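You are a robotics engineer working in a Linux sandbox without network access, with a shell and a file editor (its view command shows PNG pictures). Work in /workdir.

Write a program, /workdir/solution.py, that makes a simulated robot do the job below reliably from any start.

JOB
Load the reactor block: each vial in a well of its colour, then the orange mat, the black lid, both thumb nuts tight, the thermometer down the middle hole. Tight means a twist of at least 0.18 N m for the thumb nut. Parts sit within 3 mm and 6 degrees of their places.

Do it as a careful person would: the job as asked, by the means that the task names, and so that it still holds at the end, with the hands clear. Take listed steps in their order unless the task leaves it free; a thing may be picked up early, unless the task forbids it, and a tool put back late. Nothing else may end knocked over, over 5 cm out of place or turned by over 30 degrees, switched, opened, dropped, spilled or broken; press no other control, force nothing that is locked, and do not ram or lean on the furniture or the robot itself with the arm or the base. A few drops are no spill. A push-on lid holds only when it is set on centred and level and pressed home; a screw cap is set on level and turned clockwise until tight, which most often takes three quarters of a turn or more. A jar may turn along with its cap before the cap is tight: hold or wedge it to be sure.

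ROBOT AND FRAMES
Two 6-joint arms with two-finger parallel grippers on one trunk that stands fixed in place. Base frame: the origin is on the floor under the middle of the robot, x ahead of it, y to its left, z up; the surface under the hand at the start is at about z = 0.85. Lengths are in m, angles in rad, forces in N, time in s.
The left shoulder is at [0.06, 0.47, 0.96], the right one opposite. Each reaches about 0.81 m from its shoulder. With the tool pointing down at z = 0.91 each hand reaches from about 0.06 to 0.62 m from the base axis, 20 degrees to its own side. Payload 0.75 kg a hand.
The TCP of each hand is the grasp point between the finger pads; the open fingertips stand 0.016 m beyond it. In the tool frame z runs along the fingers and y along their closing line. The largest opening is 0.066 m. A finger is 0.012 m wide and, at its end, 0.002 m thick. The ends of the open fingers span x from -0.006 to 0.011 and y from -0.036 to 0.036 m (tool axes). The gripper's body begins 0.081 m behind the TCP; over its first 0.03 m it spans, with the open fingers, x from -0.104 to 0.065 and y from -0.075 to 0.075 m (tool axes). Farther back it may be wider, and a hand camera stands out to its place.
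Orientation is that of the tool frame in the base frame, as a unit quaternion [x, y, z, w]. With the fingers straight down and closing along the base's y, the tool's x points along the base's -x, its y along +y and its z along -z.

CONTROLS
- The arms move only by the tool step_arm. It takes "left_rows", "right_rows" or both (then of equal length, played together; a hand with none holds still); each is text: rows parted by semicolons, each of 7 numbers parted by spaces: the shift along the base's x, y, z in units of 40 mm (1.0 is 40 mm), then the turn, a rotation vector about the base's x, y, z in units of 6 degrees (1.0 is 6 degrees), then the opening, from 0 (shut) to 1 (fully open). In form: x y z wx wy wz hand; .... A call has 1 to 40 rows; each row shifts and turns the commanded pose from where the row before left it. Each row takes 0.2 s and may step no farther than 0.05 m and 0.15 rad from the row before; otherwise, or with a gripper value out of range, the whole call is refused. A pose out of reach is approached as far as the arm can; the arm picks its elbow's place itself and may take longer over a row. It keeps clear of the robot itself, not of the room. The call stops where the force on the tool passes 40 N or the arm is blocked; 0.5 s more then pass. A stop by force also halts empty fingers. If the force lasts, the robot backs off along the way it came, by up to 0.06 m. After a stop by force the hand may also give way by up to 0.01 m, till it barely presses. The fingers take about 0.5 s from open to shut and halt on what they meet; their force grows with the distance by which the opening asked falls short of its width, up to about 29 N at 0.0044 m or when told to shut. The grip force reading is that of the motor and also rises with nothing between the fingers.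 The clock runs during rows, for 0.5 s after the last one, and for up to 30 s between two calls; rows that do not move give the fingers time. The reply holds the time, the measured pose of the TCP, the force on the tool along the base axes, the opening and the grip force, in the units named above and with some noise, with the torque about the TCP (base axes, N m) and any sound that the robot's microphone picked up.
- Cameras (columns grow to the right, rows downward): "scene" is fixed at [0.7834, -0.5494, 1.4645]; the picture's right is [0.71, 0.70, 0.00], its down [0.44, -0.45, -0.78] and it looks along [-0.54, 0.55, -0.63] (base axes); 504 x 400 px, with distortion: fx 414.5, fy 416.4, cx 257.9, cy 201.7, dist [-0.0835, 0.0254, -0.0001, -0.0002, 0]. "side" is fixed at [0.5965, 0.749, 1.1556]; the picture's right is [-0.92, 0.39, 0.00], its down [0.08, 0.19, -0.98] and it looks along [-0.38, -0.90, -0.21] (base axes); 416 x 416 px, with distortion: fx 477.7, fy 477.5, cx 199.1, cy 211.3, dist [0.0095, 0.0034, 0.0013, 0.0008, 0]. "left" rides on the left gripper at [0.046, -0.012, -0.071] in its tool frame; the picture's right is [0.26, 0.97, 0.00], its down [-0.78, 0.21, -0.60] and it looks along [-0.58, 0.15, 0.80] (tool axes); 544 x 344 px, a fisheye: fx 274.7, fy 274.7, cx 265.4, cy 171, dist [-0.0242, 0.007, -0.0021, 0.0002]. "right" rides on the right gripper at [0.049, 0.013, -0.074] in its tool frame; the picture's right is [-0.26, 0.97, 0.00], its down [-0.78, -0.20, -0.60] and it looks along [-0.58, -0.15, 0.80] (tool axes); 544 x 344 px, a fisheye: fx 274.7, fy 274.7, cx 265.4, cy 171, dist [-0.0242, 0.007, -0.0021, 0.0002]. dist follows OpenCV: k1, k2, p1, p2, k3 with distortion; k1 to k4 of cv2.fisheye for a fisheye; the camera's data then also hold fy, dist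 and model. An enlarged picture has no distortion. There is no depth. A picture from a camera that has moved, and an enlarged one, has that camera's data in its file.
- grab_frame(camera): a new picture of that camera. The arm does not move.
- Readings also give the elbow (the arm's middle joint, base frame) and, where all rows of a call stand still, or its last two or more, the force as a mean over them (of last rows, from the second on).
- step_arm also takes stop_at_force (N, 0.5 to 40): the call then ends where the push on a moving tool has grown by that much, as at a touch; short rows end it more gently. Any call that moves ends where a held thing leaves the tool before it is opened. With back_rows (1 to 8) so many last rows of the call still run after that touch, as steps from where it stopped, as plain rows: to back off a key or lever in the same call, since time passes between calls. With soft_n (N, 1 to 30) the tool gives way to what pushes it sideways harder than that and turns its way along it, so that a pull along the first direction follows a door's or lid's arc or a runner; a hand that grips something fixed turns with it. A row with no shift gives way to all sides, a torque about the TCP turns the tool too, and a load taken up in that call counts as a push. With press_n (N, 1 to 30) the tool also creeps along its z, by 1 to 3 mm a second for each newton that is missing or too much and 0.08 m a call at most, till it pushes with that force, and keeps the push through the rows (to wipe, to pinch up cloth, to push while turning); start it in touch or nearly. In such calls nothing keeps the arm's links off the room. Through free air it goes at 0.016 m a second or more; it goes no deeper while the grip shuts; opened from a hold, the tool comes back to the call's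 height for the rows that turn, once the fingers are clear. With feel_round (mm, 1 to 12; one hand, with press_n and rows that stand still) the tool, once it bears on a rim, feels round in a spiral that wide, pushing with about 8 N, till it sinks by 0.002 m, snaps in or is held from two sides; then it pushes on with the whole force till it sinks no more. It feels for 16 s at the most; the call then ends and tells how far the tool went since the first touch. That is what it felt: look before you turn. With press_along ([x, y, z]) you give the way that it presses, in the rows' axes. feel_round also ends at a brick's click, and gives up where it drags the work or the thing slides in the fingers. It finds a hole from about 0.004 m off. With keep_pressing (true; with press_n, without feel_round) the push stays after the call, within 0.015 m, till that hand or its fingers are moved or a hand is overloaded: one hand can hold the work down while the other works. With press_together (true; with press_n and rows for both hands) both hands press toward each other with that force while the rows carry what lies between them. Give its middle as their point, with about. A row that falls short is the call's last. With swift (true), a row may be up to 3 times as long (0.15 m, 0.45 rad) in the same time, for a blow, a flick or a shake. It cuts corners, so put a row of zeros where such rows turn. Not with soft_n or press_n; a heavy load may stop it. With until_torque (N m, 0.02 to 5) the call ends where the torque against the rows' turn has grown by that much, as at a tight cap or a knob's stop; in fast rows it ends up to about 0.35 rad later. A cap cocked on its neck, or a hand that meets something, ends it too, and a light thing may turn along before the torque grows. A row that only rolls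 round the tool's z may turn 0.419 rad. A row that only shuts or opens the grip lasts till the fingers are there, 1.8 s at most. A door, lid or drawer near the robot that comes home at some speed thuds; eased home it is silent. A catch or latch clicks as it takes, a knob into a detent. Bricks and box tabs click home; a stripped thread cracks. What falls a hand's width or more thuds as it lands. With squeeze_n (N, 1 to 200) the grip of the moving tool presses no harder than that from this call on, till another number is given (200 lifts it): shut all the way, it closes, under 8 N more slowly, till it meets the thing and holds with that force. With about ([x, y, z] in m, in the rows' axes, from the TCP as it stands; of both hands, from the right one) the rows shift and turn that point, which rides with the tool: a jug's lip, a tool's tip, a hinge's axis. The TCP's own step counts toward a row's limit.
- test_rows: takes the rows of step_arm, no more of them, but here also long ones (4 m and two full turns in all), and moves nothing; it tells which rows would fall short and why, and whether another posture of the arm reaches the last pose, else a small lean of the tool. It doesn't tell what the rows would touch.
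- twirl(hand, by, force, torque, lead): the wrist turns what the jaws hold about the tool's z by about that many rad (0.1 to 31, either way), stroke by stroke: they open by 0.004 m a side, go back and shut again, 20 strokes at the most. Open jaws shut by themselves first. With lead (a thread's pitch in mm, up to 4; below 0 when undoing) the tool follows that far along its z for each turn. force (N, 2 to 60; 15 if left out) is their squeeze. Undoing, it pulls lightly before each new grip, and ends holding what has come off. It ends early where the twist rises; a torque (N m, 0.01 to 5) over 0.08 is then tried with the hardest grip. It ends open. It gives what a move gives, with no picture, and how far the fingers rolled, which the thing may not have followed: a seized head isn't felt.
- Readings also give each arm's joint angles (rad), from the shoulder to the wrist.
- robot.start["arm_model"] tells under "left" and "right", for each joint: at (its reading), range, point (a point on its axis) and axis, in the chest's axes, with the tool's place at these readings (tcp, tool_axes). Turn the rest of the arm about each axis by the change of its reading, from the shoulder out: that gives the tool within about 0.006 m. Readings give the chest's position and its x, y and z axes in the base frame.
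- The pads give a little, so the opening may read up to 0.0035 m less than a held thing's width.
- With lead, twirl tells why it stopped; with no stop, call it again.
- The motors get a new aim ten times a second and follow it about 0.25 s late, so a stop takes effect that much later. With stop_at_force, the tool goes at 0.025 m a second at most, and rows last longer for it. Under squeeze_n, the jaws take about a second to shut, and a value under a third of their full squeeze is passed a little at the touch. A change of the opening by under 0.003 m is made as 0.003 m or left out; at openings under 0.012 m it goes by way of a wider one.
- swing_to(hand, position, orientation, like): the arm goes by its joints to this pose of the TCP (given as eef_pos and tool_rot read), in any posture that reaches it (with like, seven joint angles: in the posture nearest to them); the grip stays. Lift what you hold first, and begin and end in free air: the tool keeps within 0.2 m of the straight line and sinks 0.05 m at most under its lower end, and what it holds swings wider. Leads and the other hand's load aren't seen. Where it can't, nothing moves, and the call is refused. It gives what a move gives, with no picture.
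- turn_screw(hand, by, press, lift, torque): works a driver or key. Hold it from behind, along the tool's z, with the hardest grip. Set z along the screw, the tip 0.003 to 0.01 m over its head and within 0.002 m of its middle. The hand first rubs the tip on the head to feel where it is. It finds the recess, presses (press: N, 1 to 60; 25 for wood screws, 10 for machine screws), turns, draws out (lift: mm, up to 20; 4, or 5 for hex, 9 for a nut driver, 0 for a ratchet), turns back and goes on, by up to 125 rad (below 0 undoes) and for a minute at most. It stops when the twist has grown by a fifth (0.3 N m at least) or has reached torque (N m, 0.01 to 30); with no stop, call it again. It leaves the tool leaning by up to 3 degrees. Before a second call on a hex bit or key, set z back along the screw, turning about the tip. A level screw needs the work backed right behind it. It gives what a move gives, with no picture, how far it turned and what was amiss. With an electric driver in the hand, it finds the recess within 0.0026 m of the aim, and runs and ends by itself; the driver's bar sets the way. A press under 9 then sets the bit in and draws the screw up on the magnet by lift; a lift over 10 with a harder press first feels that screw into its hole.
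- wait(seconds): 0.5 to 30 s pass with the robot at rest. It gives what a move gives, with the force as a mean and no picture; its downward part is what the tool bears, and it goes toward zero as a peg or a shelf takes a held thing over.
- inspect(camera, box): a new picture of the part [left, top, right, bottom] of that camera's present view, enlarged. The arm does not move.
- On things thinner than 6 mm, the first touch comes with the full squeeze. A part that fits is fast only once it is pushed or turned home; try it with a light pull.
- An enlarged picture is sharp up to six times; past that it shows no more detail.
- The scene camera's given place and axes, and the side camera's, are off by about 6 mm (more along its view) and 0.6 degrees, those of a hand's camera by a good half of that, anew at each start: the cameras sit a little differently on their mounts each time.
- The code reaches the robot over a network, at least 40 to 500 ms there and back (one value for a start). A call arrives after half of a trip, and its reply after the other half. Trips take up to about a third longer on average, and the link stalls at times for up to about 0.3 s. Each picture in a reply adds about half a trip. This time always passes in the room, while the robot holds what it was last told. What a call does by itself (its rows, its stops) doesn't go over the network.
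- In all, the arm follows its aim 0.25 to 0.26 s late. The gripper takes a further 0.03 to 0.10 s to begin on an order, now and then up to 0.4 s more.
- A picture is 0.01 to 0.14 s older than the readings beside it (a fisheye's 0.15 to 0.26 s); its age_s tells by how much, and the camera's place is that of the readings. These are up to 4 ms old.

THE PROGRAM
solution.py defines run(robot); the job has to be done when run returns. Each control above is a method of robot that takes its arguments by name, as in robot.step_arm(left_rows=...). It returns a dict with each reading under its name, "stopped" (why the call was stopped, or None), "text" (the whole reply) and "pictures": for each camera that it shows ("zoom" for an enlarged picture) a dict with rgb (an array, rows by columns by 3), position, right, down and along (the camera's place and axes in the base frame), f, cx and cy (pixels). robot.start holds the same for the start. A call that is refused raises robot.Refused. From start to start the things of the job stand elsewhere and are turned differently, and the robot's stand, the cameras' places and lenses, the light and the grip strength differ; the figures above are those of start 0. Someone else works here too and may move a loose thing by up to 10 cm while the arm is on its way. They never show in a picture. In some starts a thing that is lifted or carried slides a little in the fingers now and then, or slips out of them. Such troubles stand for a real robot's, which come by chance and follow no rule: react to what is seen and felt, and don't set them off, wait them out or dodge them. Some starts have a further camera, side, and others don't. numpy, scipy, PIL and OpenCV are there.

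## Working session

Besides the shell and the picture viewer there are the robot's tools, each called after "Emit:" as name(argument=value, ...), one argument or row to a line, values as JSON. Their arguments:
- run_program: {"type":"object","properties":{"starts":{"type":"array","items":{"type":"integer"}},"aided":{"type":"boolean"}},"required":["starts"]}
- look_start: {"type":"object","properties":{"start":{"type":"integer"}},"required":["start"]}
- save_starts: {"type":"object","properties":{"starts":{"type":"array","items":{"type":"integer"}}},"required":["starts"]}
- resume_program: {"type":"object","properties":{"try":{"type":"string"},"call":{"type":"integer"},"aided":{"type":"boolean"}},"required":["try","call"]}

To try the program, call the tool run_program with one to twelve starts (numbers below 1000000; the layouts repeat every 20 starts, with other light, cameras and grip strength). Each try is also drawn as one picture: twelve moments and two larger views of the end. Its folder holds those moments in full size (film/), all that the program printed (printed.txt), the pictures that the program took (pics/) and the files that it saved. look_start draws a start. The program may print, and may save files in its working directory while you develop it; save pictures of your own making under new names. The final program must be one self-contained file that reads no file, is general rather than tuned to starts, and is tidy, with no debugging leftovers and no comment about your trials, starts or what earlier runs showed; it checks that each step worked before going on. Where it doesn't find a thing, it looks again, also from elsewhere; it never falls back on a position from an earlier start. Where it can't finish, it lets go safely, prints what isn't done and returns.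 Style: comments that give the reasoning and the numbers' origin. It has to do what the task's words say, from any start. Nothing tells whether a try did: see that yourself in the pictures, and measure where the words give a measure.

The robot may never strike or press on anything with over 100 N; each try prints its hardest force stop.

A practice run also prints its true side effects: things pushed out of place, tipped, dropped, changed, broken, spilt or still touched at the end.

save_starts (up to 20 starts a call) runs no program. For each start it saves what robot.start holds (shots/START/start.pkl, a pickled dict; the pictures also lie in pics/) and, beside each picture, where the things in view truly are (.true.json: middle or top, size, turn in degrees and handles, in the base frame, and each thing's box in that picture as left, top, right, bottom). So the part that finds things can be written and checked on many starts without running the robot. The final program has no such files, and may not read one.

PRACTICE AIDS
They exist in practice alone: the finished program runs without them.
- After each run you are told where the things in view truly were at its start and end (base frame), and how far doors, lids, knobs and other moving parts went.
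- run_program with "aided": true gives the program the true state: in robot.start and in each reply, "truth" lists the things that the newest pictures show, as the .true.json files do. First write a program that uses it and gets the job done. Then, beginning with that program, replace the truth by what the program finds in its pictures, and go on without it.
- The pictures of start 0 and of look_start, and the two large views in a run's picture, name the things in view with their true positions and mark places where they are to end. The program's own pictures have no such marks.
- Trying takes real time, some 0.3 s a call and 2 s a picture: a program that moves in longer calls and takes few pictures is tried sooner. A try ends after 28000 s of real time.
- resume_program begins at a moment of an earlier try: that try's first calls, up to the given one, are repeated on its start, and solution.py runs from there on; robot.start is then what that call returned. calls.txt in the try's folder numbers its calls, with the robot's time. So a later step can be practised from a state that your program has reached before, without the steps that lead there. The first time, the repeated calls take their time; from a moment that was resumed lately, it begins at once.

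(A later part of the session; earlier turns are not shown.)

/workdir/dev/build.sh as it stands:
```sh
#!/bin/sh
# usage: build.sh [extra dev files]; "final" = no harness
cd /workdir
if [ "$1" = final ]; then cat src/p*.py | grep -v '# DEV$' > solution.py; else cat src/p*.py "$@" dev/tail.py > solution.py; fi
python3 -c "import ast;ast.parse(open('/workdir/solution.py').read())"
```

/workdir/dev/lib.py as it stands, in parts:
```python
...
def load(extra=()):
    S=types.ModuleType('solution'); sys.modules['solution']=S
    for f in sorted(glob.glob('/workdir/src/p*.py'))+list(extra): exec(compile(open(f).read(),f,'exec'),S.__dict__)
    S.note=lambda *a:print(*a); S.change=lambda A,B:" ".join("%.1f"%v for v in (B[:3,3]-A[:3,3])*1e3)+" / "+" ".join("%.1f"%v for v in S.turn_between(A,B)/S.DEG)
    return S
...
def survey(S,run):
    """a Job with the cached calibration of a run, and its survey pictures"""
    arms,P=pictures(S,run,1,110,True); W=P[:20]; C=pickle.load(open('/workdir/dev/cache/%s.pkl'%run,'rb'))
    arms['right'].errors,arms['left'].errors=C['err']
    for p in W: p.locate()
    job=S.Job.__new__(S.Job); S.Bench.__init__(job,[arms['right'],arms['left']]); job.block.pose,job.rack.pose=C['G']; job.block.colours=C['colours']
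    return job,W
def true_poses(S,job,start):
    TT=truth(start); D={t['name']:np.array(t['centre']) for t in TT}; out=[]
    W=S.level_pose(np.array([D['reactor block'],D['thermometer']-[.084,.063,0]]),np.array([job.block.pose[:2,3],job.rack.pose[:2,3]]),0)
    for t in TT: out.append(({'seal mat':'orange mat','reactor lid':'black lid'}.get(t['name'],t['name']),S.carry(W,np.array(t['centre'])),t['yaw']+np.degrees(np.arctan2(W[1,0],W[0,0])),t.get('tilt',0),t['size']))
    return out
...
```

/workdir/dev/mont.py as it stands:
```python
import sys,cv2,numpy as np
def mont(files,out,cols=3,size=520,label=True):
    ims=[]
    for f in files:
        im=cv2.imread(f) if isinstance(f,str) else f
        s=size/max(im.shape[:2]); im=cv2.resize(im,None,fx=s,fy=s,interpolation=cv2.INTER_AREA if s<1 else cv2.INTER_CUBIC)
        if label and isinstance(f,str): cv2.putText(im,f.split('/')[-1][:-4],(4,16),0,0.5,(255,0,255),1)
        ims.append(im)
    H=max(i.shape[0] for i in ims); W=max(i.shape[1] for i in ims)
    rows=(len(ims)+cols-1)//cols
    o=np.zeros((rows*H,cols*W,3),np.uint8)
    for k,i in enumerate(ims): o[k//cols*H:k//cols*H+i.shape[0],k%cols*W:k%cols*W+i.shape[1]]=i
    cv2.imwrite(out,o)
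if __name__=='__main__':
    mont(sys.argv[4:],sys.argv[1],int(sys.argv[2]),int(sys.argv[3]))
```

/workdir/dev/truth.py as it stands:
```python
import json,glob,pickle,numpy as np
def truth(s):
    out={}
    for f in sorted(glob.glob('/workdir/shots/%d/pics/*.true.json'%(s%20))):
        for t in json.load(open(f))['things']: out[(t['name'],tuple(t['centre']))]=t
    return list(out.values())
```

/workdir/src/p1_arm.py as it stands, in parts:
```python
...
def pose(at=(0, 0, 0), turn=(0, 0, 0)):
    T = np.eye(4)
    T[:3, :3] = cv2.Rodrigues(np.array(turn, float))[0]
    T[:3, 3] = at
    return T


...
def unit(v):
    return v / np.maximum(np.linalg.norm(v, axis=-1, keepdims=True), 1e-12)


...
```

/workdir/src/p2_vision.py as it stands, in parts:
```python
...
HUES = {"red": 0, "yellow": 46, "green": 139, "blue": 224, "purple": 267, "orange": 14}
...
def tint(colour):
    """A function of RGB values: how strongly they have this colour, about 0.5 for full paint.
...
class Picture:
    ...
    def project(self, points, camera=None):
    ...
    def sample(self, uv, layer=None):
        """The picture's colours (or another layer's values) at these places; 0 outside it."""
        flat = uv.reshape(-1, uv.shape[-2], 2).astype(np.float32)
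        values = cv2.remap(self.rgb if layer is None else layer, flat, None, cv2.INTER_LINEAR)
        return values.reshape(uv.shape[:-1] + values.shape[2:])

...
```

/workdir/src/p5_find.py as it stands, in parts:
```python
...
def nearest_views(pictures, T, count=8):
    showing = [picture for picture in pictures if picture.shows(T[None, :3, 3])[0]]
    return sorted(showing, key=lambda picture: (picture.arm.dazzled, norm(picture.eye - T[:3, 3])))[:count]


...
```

```bash
cd /workdir; cat src/p2_vision.py; grep -n green runs/024_start418/notes.txt | cut -c1-160 | head -40
```

```text
# ---------------------------------------------------------------- pictures

# The patch of bench within the arms' reach, and the grid of its top views.
AREA_LOW, AREA_HIGH = np.array([0.17, -0.45]), np.array([0.70, 0.47])
GRID = np.stack(np.meshgrid(*[np.arange(a, b, MM) for a, b in zip(AREA_LOW, AREA_HIGH)], indexing="ij"), -1)
# Colours are balanced so that the bench is grey. The paints then have these hues, and white has this cast.
HUES = {"red": 0, "yellow": 46, "green": 139, "blue": 224, "purple": 267, "orange": 14}
WHITE = np.float32([0.97, 1, 1.14])


def bench_colour(rgb):
    """The bench's colour, scaled to a mean of 1: it fills most of a picture's brighter half."""
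    rgb = rgb.reshape(-1, 3).astype(np.float32)
    bright = rgb[rgb.sum(1) > np.median(rgb.sum(1))]
    return np.median(bright / bright.mean(1, keepdims=True), 0)


def tint(colour):
    """A function of RGB values: how strongly they have this colour, about 0.5 for full paint.
    An overexposed paint changes its hue by up to 35 degrees (blue to cyan, purple to pink)."""
    def strength(rgb):
        r, g, b = np.moveaxis(rgb, -1, 0)
        top = np.maximum(np.maximum(r, g), b)
        chroma = (r - (g + b) / 2 + 0.866j * (g - b)) * np.exp(-1j * HUES[colour] * DEG)
        return np.maximum(chroma.real - np.where(top > 240, 0.6, 2) * abs(chroma.imag), 0) / (top + 25)
    return strength


def lightness(rgb):
    return 0.5 * np.log(rgb.sum(-1) + 40)


def vividness(rgb):
    return np.ptp(rgb / WHITE, axis=-1) / (rgb.max(-1) + 25)


def darkness(rgb):
    return -lightness(rgb)


def contrast(inside, outside, feature):
    """How much a feature falls going outward, or without one how much the colour changes at all.
    1 is the least that counts as an edge, about three times the pictures' grain."""
    if feature:
        return (feature(inside) - feature(outside)) / 0.03
    return norm(inside - outside) / ((inside + outside).sum(-1) / 2 + 60) / 0.012


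class Picture:
    """A hand camera's picture, whole (fisheye) or enlarged (pinhole)."""

    def __init__(self, arm, shot):
        self.arm = arm
        self.rgb = cv2.GaussianBlur(shot["rgb"] / arm.bench_colour, (0, 0), 0.6)
        self.f, self.middle = shot["f"], np.array([shot["cx"], shot["cy"]])
        self.lens = shot["dist"] if shot.get("model") == "fisheye" else None
        # The picture's axes are given finer than the tool's, but its place wanders by a millimetre or two.
        T = camera_pose(shot) @ inverse(arm.mount)
        self.q = arm.solve(shifted(T, arm.read("eef_pos") - T[:3, 3]))
        self.opening = float(arm.read("gripper_width"))
        self.locate()

    def locate(self):
        """Works out from the arm's calibration where the camera was and what the fingers hide."""
        self.tool = self.arm.tool_at(self.q)
        self.camera = self.tool @ self.arm.camera_in_tool()
        self.eye = self.camera[:3, 3]
        self.open = np.ones(self.rgb.shape[:2], np.float32)
        self.open = self.without(*(carry(self.tool, finger) for finger in finger_points(self.opening))).open
        if self.lens is not None:  # the lens leaves the corners black
            rows, columns = np.indices(self.open.shape)
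            self.open *= np.hypot(columns - self.middle[0], rows - self.middle[1]) < 1.0 * self.f

    def without(self, *bodies):
        """This picture, less what these convex bodies (given as points) hide."""
        other = copy.copy(self)
        other.open = self.open.copy()
        for points in bodies:
            ahead = points[(points - self.eye) @ self.camera[:3, 2] > 10 * MM]
            if len(ahead):
                outline = cv2.convexHull(np.int32(self.project(ahead)))
                cv2.fillConvexPoly(other.open, outline, 0)
                cv2.polylines(other.open, [outline], True, 0, int(self.f / 150) + 1)
        return other

    def hides(self, points, place):
        """Whether a body may hide a place: it reaches higher and, seen from above, stands nearer to the eye."""
        return points[:, 2].max() > place[2] and norm(points[:, :2].mean(0) - self.eye[:2]) < norm((place - self.eye)[:2]) - 5 * MM

    def project(self, points, camera=None):
        P = carry(inverse(self.camera if camera is None else camera), points)
        x, y, z = P[..., 0], P[..., 1], P[..., 2]
        if self.lens is None:
            scale = 1 / np.maximum(z, 1e-3)
        else:
            r = np.sqrt(x * x + y * y) + 1e-9
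            angle = np.arctan2(r, z)
            scale = angle * np.polyval([*self.lens[3::-1], 1], angle * angle) / r
        return P[..., :2] * (self.f * scale)[..., None] + self.middle

    def sample(self, uv, layer=None):
        """The picture's colours (or another layer's values) at these places; 0 outside it."""
        flat = uv.reshape(-1, uv.shape[-2], 2).astype(np.float32)
        values = cv2.remap(self.rgb if layer is None else layer, flat, None, cv2.INTER_LINEAR)
        return values.reshape(uv.shape[:-1] + values.shape[2:])

    def shows(self, points):
        return self.sample(self.project(points), self.open) > 0.99

    def from_above(self, height):
        """The level plane at this height on GRID, and where it is in view."""
        uv = self.project(np.dstack([GRID, np.full(GRID.shape[:2], height)]))
        return self.sample(uv), self.sample(uv, self.open) > 0.99

    def across(self, T, curve):
        """For a curve at pose T: its places in the picture, the outward normals there, and the size of a pixel."""
        points, along, outward = carry(T, curve[:, :3]), curve[:, 3:6] @ T[:3, :3].T, curve[:, 6:] @ T[:3, :3].T
        uv = self.project(points)
        normal = unit(self.project(points + 1e-4 * along) - uv) @ [[0, 1], [-1, 0]]
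        normal *= np.sign(np.sum(normal * (self.project(points + 1e-4 * outward) - uv), 1))[:, None]
        return uv, normal, norm(points - self.eye) / self.f

    def edges(self, T, curve, feature, reach):
        """Seeks the edge across each point of a curve, within `reach` metres. Gives its place,
        its normal, the size of a pixel there, and which points have an edge."""
        uv, normal, pixel = self.across(T, curve)
        width = max(reach / np.median(pixel), 2.0)
        steps = np.arange(-int(2 * width) - 3, int(2 * width) + 4) / 2
        rgb = self.sample(uv[:, None] + steps[:, None] * normal[:, None])
        rise = contrast(rgb[:, :-4], rgb[:, 4:], feature)
        steps, rows = steps[2:-2], np.arange(len(uv))
        peak = 1 + np.argmax((rise * np.exp(-0.5 * (steps / width) ** 2))[:, 1:-1], 1)
        before, top, after = (rise[rows, peak + k] for k in (-1, 0, 1))
        offset = steps[peak] + np.clip(0.25 * (after - before) / np.maximum(2 * top - before - after, 1e-6), -0.5, 0.5)
        return uv + offset[:, None] * normal, normal, pixel, top > 1

    def seek(self, outline, T, span):
        """The shift across the line of sight, up to `span`, that lays most of an outline on edges."""
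        curves = [(curve, feature) for curve, feature in outline(carry(inverse(T), self.eye)) if len(curve)]
        sight = unit(carry(T, curves[0][0][:, :3]).mean(0) - self.eye)
        right = unit(np.cross(self.camera[:3, 1], sight))
        shifts = np.mgrid[-1:1:29j, -1:1:29j].reshape(2, -1).T @ [right, np.cross(sight, right)] * span
        score = 0
        for curve, feature in curves:
            _, normal, pixel = self.across(T, curve)
            uv = self.project(carry(T, curve[:, :3]) + shifts[:, None])
            aside = normal * np.maximum(span / 14 / pixel, 1)[:, None]
            rise = contrast(self.sample(uv - aside), self.sample(uv + aside), feature)
            score += np.where(self.sample(uv, self.open) > 0.99, np.tanh(rise.clip(0) / 8), 0.3).sum(1)
        return shifts[np.argmax(score * (1 - 0.1 * (norm(shifts) / span) ** 2))]


# ---------------------------------------------------------------- fitting outlines to edges
# An outline is a function of the eye's place in the thing's axes. It gives a list of
# (curve, feature); a curve's rows hold a point, the direction along it and the one outward.

def circle(radius, z=0.0, centre=(0, 0), count=24):
    angle = np.arange(count) * 2 * np.pi / count
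    out = np.c_[np.cos(angle), np.sin(angle), 0 * angle]
    return np.c_[radius * out + [*centre, z], np.cross(Z, out), out]


def segment(a, b, outward, count=10):
    share = (np.arange(count)[:, None] + 0.5) / count
    return np.c_[a + share * np.subtract(b, a), np.tile(np.r_[np.subtract(b, a), outward], (count, 1))]


def near_arc(eye, radius, z, outward, count=36):
    """The part of a circle round the z axis that faces the eye; `outward` is up or down."""
    curve = circle(radius, z, count=count)
    curve = curve[np.sum(curve[:, 6:8] * unit(eye[:2] - curve[:, :2]), 1) > 0.25]
    curve[:, 6:] = outward * Z
    return curve


def flanks(eye, radius, low, high, count=12):
    """The two straight edges that the eye sees of a cylinder round the z axis."""
    half = np.arccos(min(radius / norm(eye[:2]), 1))
    out = [np.array([np.cos(a), np.sin(a), 0]) for a in np.arctan2(eye[1], eye[0]) + np.array([-half, half])]
    return np.vstack([segment(radius * o + low * Z, radius * o + high * Z, o, count) for o in out])


def fit(outline, guess, pictures, spread, reaches=(3 * MM, 1.5 * MM, 0.7 * MM), span=0.0, hidden=True, rough=0.0):
    """The pose near `guess` at which the outline lies on the pictures' edges, and the share
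    of its visible points that do, give or take `rough`. `spread` is how far off the guess may be in
    the thing's own axes: three shifts, three turns. With `span`, the outline is first sought as a whole."""
    x, stiffness = np.zeros(6), np.diag(1 / np.square(spread))
    if span:
        x[:3] = pictures[0].seek(outline, guess, span) @ guess[:3, :3]
    for reach in reaches:
        T = guess @ pose(x[:3], x[3:])
        found, in_view = [], 0
        for picture in pictures:
            for curve, feature in outline(carry(inverse(T), picture.eye)):
                if hidden and len(curve):
                    curve = curve[picture.shows(carry(T, curve[:, :3]))]
                if len(curve):
                    uv, normal, pixel, ok = picture.edges(T, curve, feature, reach)
                    found.append((picture, curve[ok, :3], uv[ok], normal[ok], pixel[ok]))
                    in_view += len(curve)
        if sum(len(f[1]) for f in found) < 8:
            return T, 0.0
        pixel = np.concatenate([f[4] for f in found])
        # An edge is good to a third of a pixel plus 0.1 mm, or 0.3 mm between views. Neighbours
        # err alike, so a picture's points count as twenty independent ones at most.
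        noise = (0.1 * MM if len(pictures) == 1 else 0.3 * MM) + pixel / 3
        worth = min(1, 20 * len(pictures) / len(pixel)) / noise**2

        def misses(v):
            T = guess @ pose(v[:3], v[3:])
            return pixel * np.concatenate([np.sum((p.project(carry(T, P)) - uv) * n, 1) for p, P, uv, n, _ in found])

        miss = misses(x)
        slope = np.array([misses(x + 1e-5 * e) - miss for e in np.eye(6)]).T / 1e-5
        step = np.zeros(6)
        for slack in (1, 0.5, 0.25, 0.15, 0.1):
            weight = worth / (1 + ((miss + slope @ step) / np.maximum(slack * reach, noise)) ** 2)
            step = -np.linalg.solve(slope.T * weight @ slope + stiffness, slope.T * weight @ miss + stiffness @ x)
        x = x + step
    return guess @ pose(x[:3], x[3:]), np.sum(abs(miss + slope @ step) < 2 * noise + rough) / max(in_view, 16)


# ---------------------------------------------------------------- finding round things in top views

def ring_mean(level, inner, outer):
    """At each cell of a top view, the mean over the ring between these radii (mm)."""
    size = int(outer) + 1
    r = np.hypot(*np.mgrid[-size:size + 1, -size:size + 1])
    kernel = np.clip(outer - r + 0.5, 0, 1) * np.clip(r - inner + 0.5 + (inner == 0), 0, 1)
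    return cv2.filter2D(level.astype(np.float32), -1, kernel / kernel.sum())


def peaks(score, least, apart=9, most=25):
    """The places (x, y) of the highest local maxima in a top view."""
    cells = np.argwhere((score > least) & (score == cv2.dilate(score, np.ones((2 * apart + 1,) * 2))))
    return GRID[tuple(cells[np.argsort(-score[tuple(cells.T)])[:most]].T)]


def match(pattern, spots, stretch=0.2):
    """Lays a plane pattern over the spots, letting it stretch a little. Gives the indices of
    the pattern's points that were met, and their spots."""
    a, b = pattern[:, :2] @ [1, 1j], spots @ [1, 1j]
    i, j = np.nonzero(np.triu(abs(a - a[:, None]) > 0.7 * abs(a - a[:, None]).max()))
    k, m = np.nonzero(b != b[:, None])
    ratio = (b[m] - b[k]) / (a[j] - a[i])[:, None]
    pair, other = np.nonzero(abs(abs(ratio) - 1) < stretch)
    if not len(pair):
        return [], []
    laid = b[k[other], None] + ratio[pair, other, None] * (a - a[i[pair], None])
    gaps = abs(laid[:, :, None] - b)
    best = gaps[np.argmin(np.minimum(gaps.min(2), 5 * MM).sum(1))]
    met = np.nonzero(best.min(1) < 5 * MM)[0]
    return met, spots[best.argmin(1)[met]]


def level_pose(pattern, spots, height):
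    """The level pose that takes the pattern's points nearest to the spots."""
    a, b = pattern[:, :2] @ [1, 1j], spots @ [1, 1j]
    turn = np.angle(np.vdot(a - a.mean(), b - b.mean()))
    middle = b.mean() - np.exp(1j * turn) * a.mean()
    return pose([middle.real, middle.imag, height], turn * Z)
8:73 103 fits green vial [(0.42, 1)]
9:80 140 close green vial 0.68 1 [0.378 0.216 0.879]
23:179 295 fits green vial []
36:269 453 fits green vial []
249:725 1271 TROUBLE the green vial is nowhere to be seen
254:811 1380 fits green vial []
262:897 1519 fits green vial []
270:986 1674 fits green vial []
274:999 1730 TROUBLE the green vial is nowhere to be seen
279:1077 1834 fits green vial []
287:1164 1981 fits green vial []
295:1248 2126 fits green vial []
299:1266 2187 TROUBLE the green vial is nowhere to be seen
304:1349 2295 fits green vial []
312:1436 2445 fits green vial []
320:1529 2599 fits green vial []
324:1542 2655 TROUBLE the green vial is nowhere to be seen
329:1617 2756 fits green vial []
337:1710 2909 fits green vial []
345:1797 3061 fits green vial []
349:1815 3122 TROUBLE the green vial is nowhere to be seen
354:1899 3232 fits green vial []
362:1993 3382 fits green vial []
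370:2079 3532 fits green vial []
374:2094 3590 TROUBLE the green vial is nowhere to be seen
379:2169 3691 fits green vial []
387:2266 3846 fits green vial []
395:2357 4007 fits green vial [(0.42, 1)]
396:2364 4041 close green vial 0.79 1 [0.427 0.219 0.879]
400:2381 4084 route green vial left to [ 0.379 -0.026  0.85 ] cost 11.6 0.6 0.7 lean [19, 20]
401:2386 4097 check green vial 0.96 -2.3 -1.7 -3.1 / 0.1 0.5 -0.0
405:2391 4107 grip green vial 0.0139 18.6 0.4 0.2 0.3 / 0.2 -0.6 0.0
406:2394 4110 load green vial 0.92 -0.3 0.5 -0.4 / 0.2 1.0 -0.1 pad [ 1.2  1.  36.9] 0.92
407:2399 4120 load green vial 0.97 0.1 -0.2 0.2 / 0.3 0.4 -0.1 pad [ 1.4  1.1 37. ] 0.97
411:2407 4131 check green vial 0.98 -0.8 0.9 -1.8 / 0.4 -0.0 0.0
412:2407 4131 route green vial right to goal cost 6.3 0.2 2.1 lean [10, 10]
413:2414 4147 check green vial 1.0 -1.1 2.7 0.9 / 0.0 -0.0 -0.0
416:2418 4155 grip green vial 0.0142 17.1 0.5 0.5 1.3 / 0.1 -0.9 0.4
417:2421 4158 load green vial 1.0 -0.1 -0.5 0.1 / -0.2 0.7 0.0 pad [ 0.4  0.  38.3] 1.0
418:2427 4167 load green vial 0.97 -0.1 -0.0 0.5 / -0.0 0.1 0.0 pad [ 0.2  0.3 38.7] 0.97
```

```bash
cd /workdir; sed -n 60,120p dev/lib.py; cat > dev/m11.py <<'EOF'
from lib import *
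S=load(); S.note=lambda *a:None
for run in sys.argv[1:]:
    job,W=survey(S,run); T=true_poses(S,job,int(run.split('start')[1]))
    out=[]
    for col in S.COLOURS:
        px=[]
        for nm,c,yaw,tilt,size in T:
            if nm==col+' vial' and tilt<5:
                for p in S.nearest_views(W,S.pose(c)):
                    d=S.unit((p.eye-c)*[1,1,0]); pts=c+d*.007+np.array([[0,0,z] for z in np.linspace(0,.014,8)])
                    px.append(np.median(p.sample(p.project(pts)),0))
        px=np.array(px); h=cv2.cvtColor(np.float32(px[None]),cv2.COLOR_RGB2HSV)[0]; k=h[:,1]>.2
        out.append('%s h%d s%.2f v%d t%.2f'%(col[:3],np.median((h[k,0]-S.HUES[col]+180)%360-180),np.median(h[k,1]),np.median(h[k,2]),np.median(S.tint(col)(px[k]))))
    print(run,' | '.join(out))
EOF
OMP_NUM_THREADS=1 timeout 400 python3 dev/m11.py 024_start418 024_start407 024_start417 024_start400 024_start403 011_start57
```

```text
def restored(S,run,cp):
    """pictures of a run with the calibration of its checkpoint"""
    st=pickle.load(open('/workdir/runs/%s/cp_%s.pkl'%(run,cp),'rb')); arms,P=pictures(S,run)
    arms['right'].errors,arms['left'].errors=[a['errors'] for a in st['arms']]; P=[p for p in P if p.i>0]
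    for p in P: p.locate()
    return st,{p.i:p for p in P}
def drawn(S,p,*items):
    im=bgr(p)
    for (outline,T),col in zip(items,[(255,0,255),(0,255,0),(255,255,0),(0,255,255)]):
        for c,f in outline(S.carry(S.inverse(T),p.eye)):
            if len(c): dots(im,p.project(S.carry(T,c[:,:3])),col,1,1.2)
    return im

def resumed(S,run,base,cp):
    """pictures {call: Picture} of a run (resumed from run `base`), with the calibration of checkpoint cp of `run`"""
    st=pickle.load(open('/workdir/runs/%s/cp_%s.pkl'%(run,cp),'rb')); L=log(run); L0=log(base) if base!=run else L
    off=int(open('/workdir/runs/%s/base.txt'%run).read()) if os.path.exists('/workdir/runs/%s/base.txt'%run) else 0
    arms={h:S.Arm(types.SimpleNamespace(start=L0[0][2]),h) for h in('right','left')}; P={}
    for a,d in zip(arms.values(),st['arms']): a.errors=d['errors']
    class Lazy(dict):
        def __missing__(s,c):
            n,k,r=L[c-off]; a=arms[k['camera']]; a.reply=r; return S.Picture(a,list(r['pictures'].values())[0])
    return st,Lazy(),[i+off for i,(n,k,r) in enumerate(L) if i and r['pictures']]

def survey(S,run):
    """a Job with the cached calibration of a run, and its survey pictures"""
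    arms,P=pictures(S,run,1,110,True); W=P[:20]; C=pickle.load(open('/workdir/dev/cache/%s.pkl'%run,'rb'))
    arms['right'].errors,arms['left'].errors=C['err']
    for p in W: p.locate()
    job=S.Job.__new__(S.Job); S.Bench.__init__(job,[arms['right'],arms['left']]); job.block.pose,job.rack.pose=C['G']; job.block.colours=C['colours']
    return job,W
def true_poses(S,job,start):
    TT=truth(start); D={t['name']:np.array(t['centre']) for t in TT}; out=[]
    W=S.level_pose(np.array([D['reactor block'],D['thermometer']-[.084,.063,0]]),np.array([job.block.pose[:2,3],job.rack.pose[:2,3]]),0)
    for t in TT: out.append(({'seal mat':'orange mat','reactor lid':'black lid'}.get(t['name'],t['name']),S.carry(W,np.array(t['centre'])),t['yaw']+np.degrees(np.arctan2(W[1,0],W[0,0])),t.get('tilt',0),t['size']))
    return out
def fits(run): return pickle.load(open('/workdir/dev/cache2/%s.pkl'%run,'rb'))
def pic(S,r):
    import zlib
    p=S.Picture.__new__(S.Picture); p.rgb=cv2.GaussianBlur(cv2.imread(r['file'])[...,::-1]/r['bench'],(0,0),.6); p.lens=None
    for k in('f','middle','camera','tool','opening','q'): setattr(p,k,r[k])
    p.eye=p.camera[:3,3]; p.open=np.unpackbits(np.frombuffer(zlib.decompress(r['open']),np.uint8))[:np.prod(r['shape'])].reshape(r['shape']).astype(np.float32)
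    return p
def bench_of(S,r):
    b=S.Job.__new__(S.Job); S.Bench.__init__(b,[]); b.block.pose,b.rack.pose,b.block.colours=r['block'],r['rack'],r['colours']
    for t,T in zip(b.things,r['poses']): t.pose=T
    b.placed=[b.things[k] for k in r['placed']]; b.thermometer.drawn=r['drawn']; return b
def outline_of(S,r):
    b=bench_of(S,r)
    if r['thing'] is None: return b.block.outline if r['name']=='block' else getattr(S,r['name'])
    t=b.things[r['thing']]; return t.seated_outline if r['who'] in('confirm','is_seated') else t.outline
def show(S,r,T=None,size=None):
    p=pic(S,r); o=outline_of(S,r); im=drawn(S,p,(o,r['guess']),(o,r['T'] if T is None else T))
    e=cv2.Canny(np.uint8(p.open*255),50,100)>0; im[e]=(0,255,255)
    cv2.putText(im,'%s %d %s %s %.2f'%(r['file'].split('/')[-3][-3:],r['call'],r['who'],r['name'],r['support']),(4,20),0,.7,(0,0,255),2)
    return im if size is None else cv2.resize(im,(size,size),interpolation=cv2.INTER_AREA)
def sheet(ims,cols=4,size=480,out='/workdir/v/a.png'):
    ims=[cv2.resize(i,(size,int(size*i.shape[0]/i.shape[1])),interpolation=cv2.INTER_AREA) for i in ims]; h=max(i.shape[0] for i in ims)
    ims=[np.pad(i,((0,h-i.shape[0]),(0,0),(0,0))) for i in ims]; ims+=[0*ims[0]]*(-len(ims)%cols)
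    cv2.imwrite(out,np.vstack([np.hstack(ims[k:k+cols]) for k in range(0,len(ims),cols)]))
024_start418 red h2 s0.69 v129 t0.52 | yel h-1 s0.83 v159 t0.60 | gre h-9 s0.54 v91 t0.24 | blu h1 s0.68 v136 t0.49 | pur h7 s0.53 v96 t0.25
024_start407 red h2 s0.69 v111 t0.51 | yel h1 s0.83 v147 t0.56 | gre h0 s0.61 v89 t0.32 | blu h1 s0.66 v112 t0.45 | pur h-3 s0.60 v133 t0.38
024_start417 red h0 s0.66 v100 t0.51 | yel h0 s0.81 v128 t0.59 | gre h-2 s0.58 v91 t0.36 | blu h0 s0.71 v116 t0.48 | pur h-2 s0.57 v106 t0.35
024_start400 red h1 s0.71 v161 t0.58 | yel h0 s0.87 v136 t0.62 | gre h-3 s0.60 v133 t0.40 | blu h1 s0.68 v98 t0.44 | pur h0 s0.58 v105 t0.37
024_start403 red h0 s0.69 v154 t0.58 | yel h1 s0.84 v150 t0.61 | gre h1 s0.62 v103 t0.43 | blu h0 s0.76 v139 t0.55 | pur h0 s0.58 v118 t0.34
011_start57 red h1 s0.66 v123 t0.51 | yel h0 s0.82 v167 t0.63 | gre h-5 s0.55 v111 t0.30 | blu h1 s0.69 v134 t0.48 | pur h0 s0.57 v133 t0.35
```

```bash
cd /workdir; for i in $(seq 50); do pgrep -f dev/dry.py >/dev/null || break; sleep 10; done; sort -n /tmp/dry.out | cut -c1-330
```

```text
0 t 1537 grips 20 max lean 45 strokes 11 {'stroke right 22 ', 'stroke right 23 '}   shown ['0.85', '0.63', '1.0', '1.0', '1.0'] right  14.9 4.4 6.5 lean [45, 45]
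1 t 1653 grips 22 max lean 30 strokes 12 {'stroke right 22 ', 'stroke left 22 0'}   shown ['0.9', '0.59', '1.0', '1.0', '1.0'] left  9.4 1.4 3.9 lean [30, 30]
2 t 1535 grips 20 max lean 40 strokes 12 {'stroke right 22 '}   shown ['0.77', '0.59', '1.0', '1.0', '1.0'] left  13.9 2.6 7.3 lean [40, 40]
3 t 1650 grips 23 max lean 45 strokes 12 {'stroke right 22 '}   shown ['0.73', '0.58', '1.0', '1.0', '1.0'] right  14.9 4.4 6.5 lean [45, 45]
4 t 1659 grips 23 max lean 50 strokes 12 {'stroke right 22 '}   shown ['0.76', '0.59', '1.0', '1.0', '1.0'] right  18.4 6.4 8.0 lean [50, 50]
5 t 1654 grips 23 max lean 50 strokes 11 {'stroke right 22 ', 'stroke right 23 '}   shown ['0.74', '0.59', '1.0', '1.0', '1.0'] right  18.5 6.5 8.0 lean [50, 50]
6 t 1463 grips 19 max lean 25 strokes 11 {'stroke left 22 0', 'stroke right 23 '}   shown ['0.83', '0.59', '1.0', '1.0', '1.0'] left  7.3 0.6 2.6 lean [20, 20]
7 t 1678 grips 23 max lean 50 strokes 16 {'stroke right 22 ', 'stroke right 12 '}   shown ['0.88', '0.67', '1.0', '1.0', '1.0'] left  19.5 4.0 11.5 lean [50, 50]
8 t 1584 grips 21 max lean 45 strokes 12 {'stroke right 22 '}   shown ['0.78', '0.59', '1.0', '1.0', '1.0'] right  14.9 4.4 6.5 lean [45, 45]
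9 t 1705 grips 24 max lean 50 strokes 11 {'stroke right 22 ', 'stroke right 23 '}   shown ['0.78', '0.59', '1.0', '1.0', '1.0'] right  18.5 6.5 8.0 lean [50, 50]
10 t 1429 grips 19 max lean 40 strokes 11 {'stroke right 23 ', 'stroke right 22 '}   shown ['0.78', '0.61', '1.0', '1.0', '1.0'] right  13.7 4.6 5.1 lean [40, 40]
11 t 1517 grips 20 max lean 35 strokes 11 {'stroke right 23 ', 'stroke right 22 '}   shown ['0.79', '0.63', '1.0', '1.0', '1.0'] right  10.9 3.0 3.9 lean [35, 35]
12 t 1584 grips 21 max lean 50 strokes 11 {'stroke right 23 ', 'stroke right 22 '}   shown ['0.9', '0.55', '1.0', '1.0', '1.0'] right  18.4 6.4 8.0 lean [50, 50]
13 t 1541 grips 20 max lean 50 strokes 11 {'stroke right 23 ', 'stroke left 22 0'}   shown ['0.87', '0.59', '1.0', '1.0', '1.0'] left  9.1 1.4 3.7 lean [30, 30]
14 t 1558 grips 21 max lean 40 strokes 12 {'stroke right 22 '}   shown ['0.59', '0.59', '1.0', '1.0', '1.0'] right  13.7 4.6 5.1 lean [40, 40]
15 t 1718 grips 22 max lean 45 strokes 10 {'stroke right 23 '}   shown ['0.85', '0.57', '1.0', '1.0', '1.0'] left  15.7 3.2 8.5 lean [45, 45]
16 t 1597 grips 21 max lean 50 strokes 12 {'stroke right 22 '}   shown ['0.92', '0.63', '1.0', '1.0', '1.0'] right  18.5 6.5 8.0 lean [50, 50]
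17 t 1467 grips 20 max lean 50 strokes 10 {'stroke right 23 ', 'stroke left 23 0'}  {('clutter', 'route thumb nut left to [ 0.'): (2, array([0.49, 0.1 , 0.88]), 'close_on', 'take_aim', 'line')} shown ['0.79', '0.55', '1.0', '1.0', '1.0'] left  8.4 1.0 3.4 lean [25, 25]
18 t 1661 grips 22 max lean 50 strokes 24 {'stroke right 7 2', 'stroke right 22 '}   shown ['0.84', '0.62', '1.0', '1.0', '1.0'] left  19.3 4.0 11.3 lean [50, 50]
19 t 1595 grips 22 max lean 50 strokes 11 {'stroke right 23 ', 'stroke right 22 '}   shown ['0.8', '0.67', '1.0', '1.0', '1.0'] left  14.5 2.6 7.9 lean [40, 40]
```

```bash
cd /workdir
dev/build.sh; rm -rf src_025; cp -r src src_025; python3 -c "
import solution" && wc solution.py; du -sh runs; df -h /workdir | tail -1
```

```text
  1967  13681 104931 solution.py
3.3G	runs
/dev/vda        252G  4.9G   77G   6% /
```

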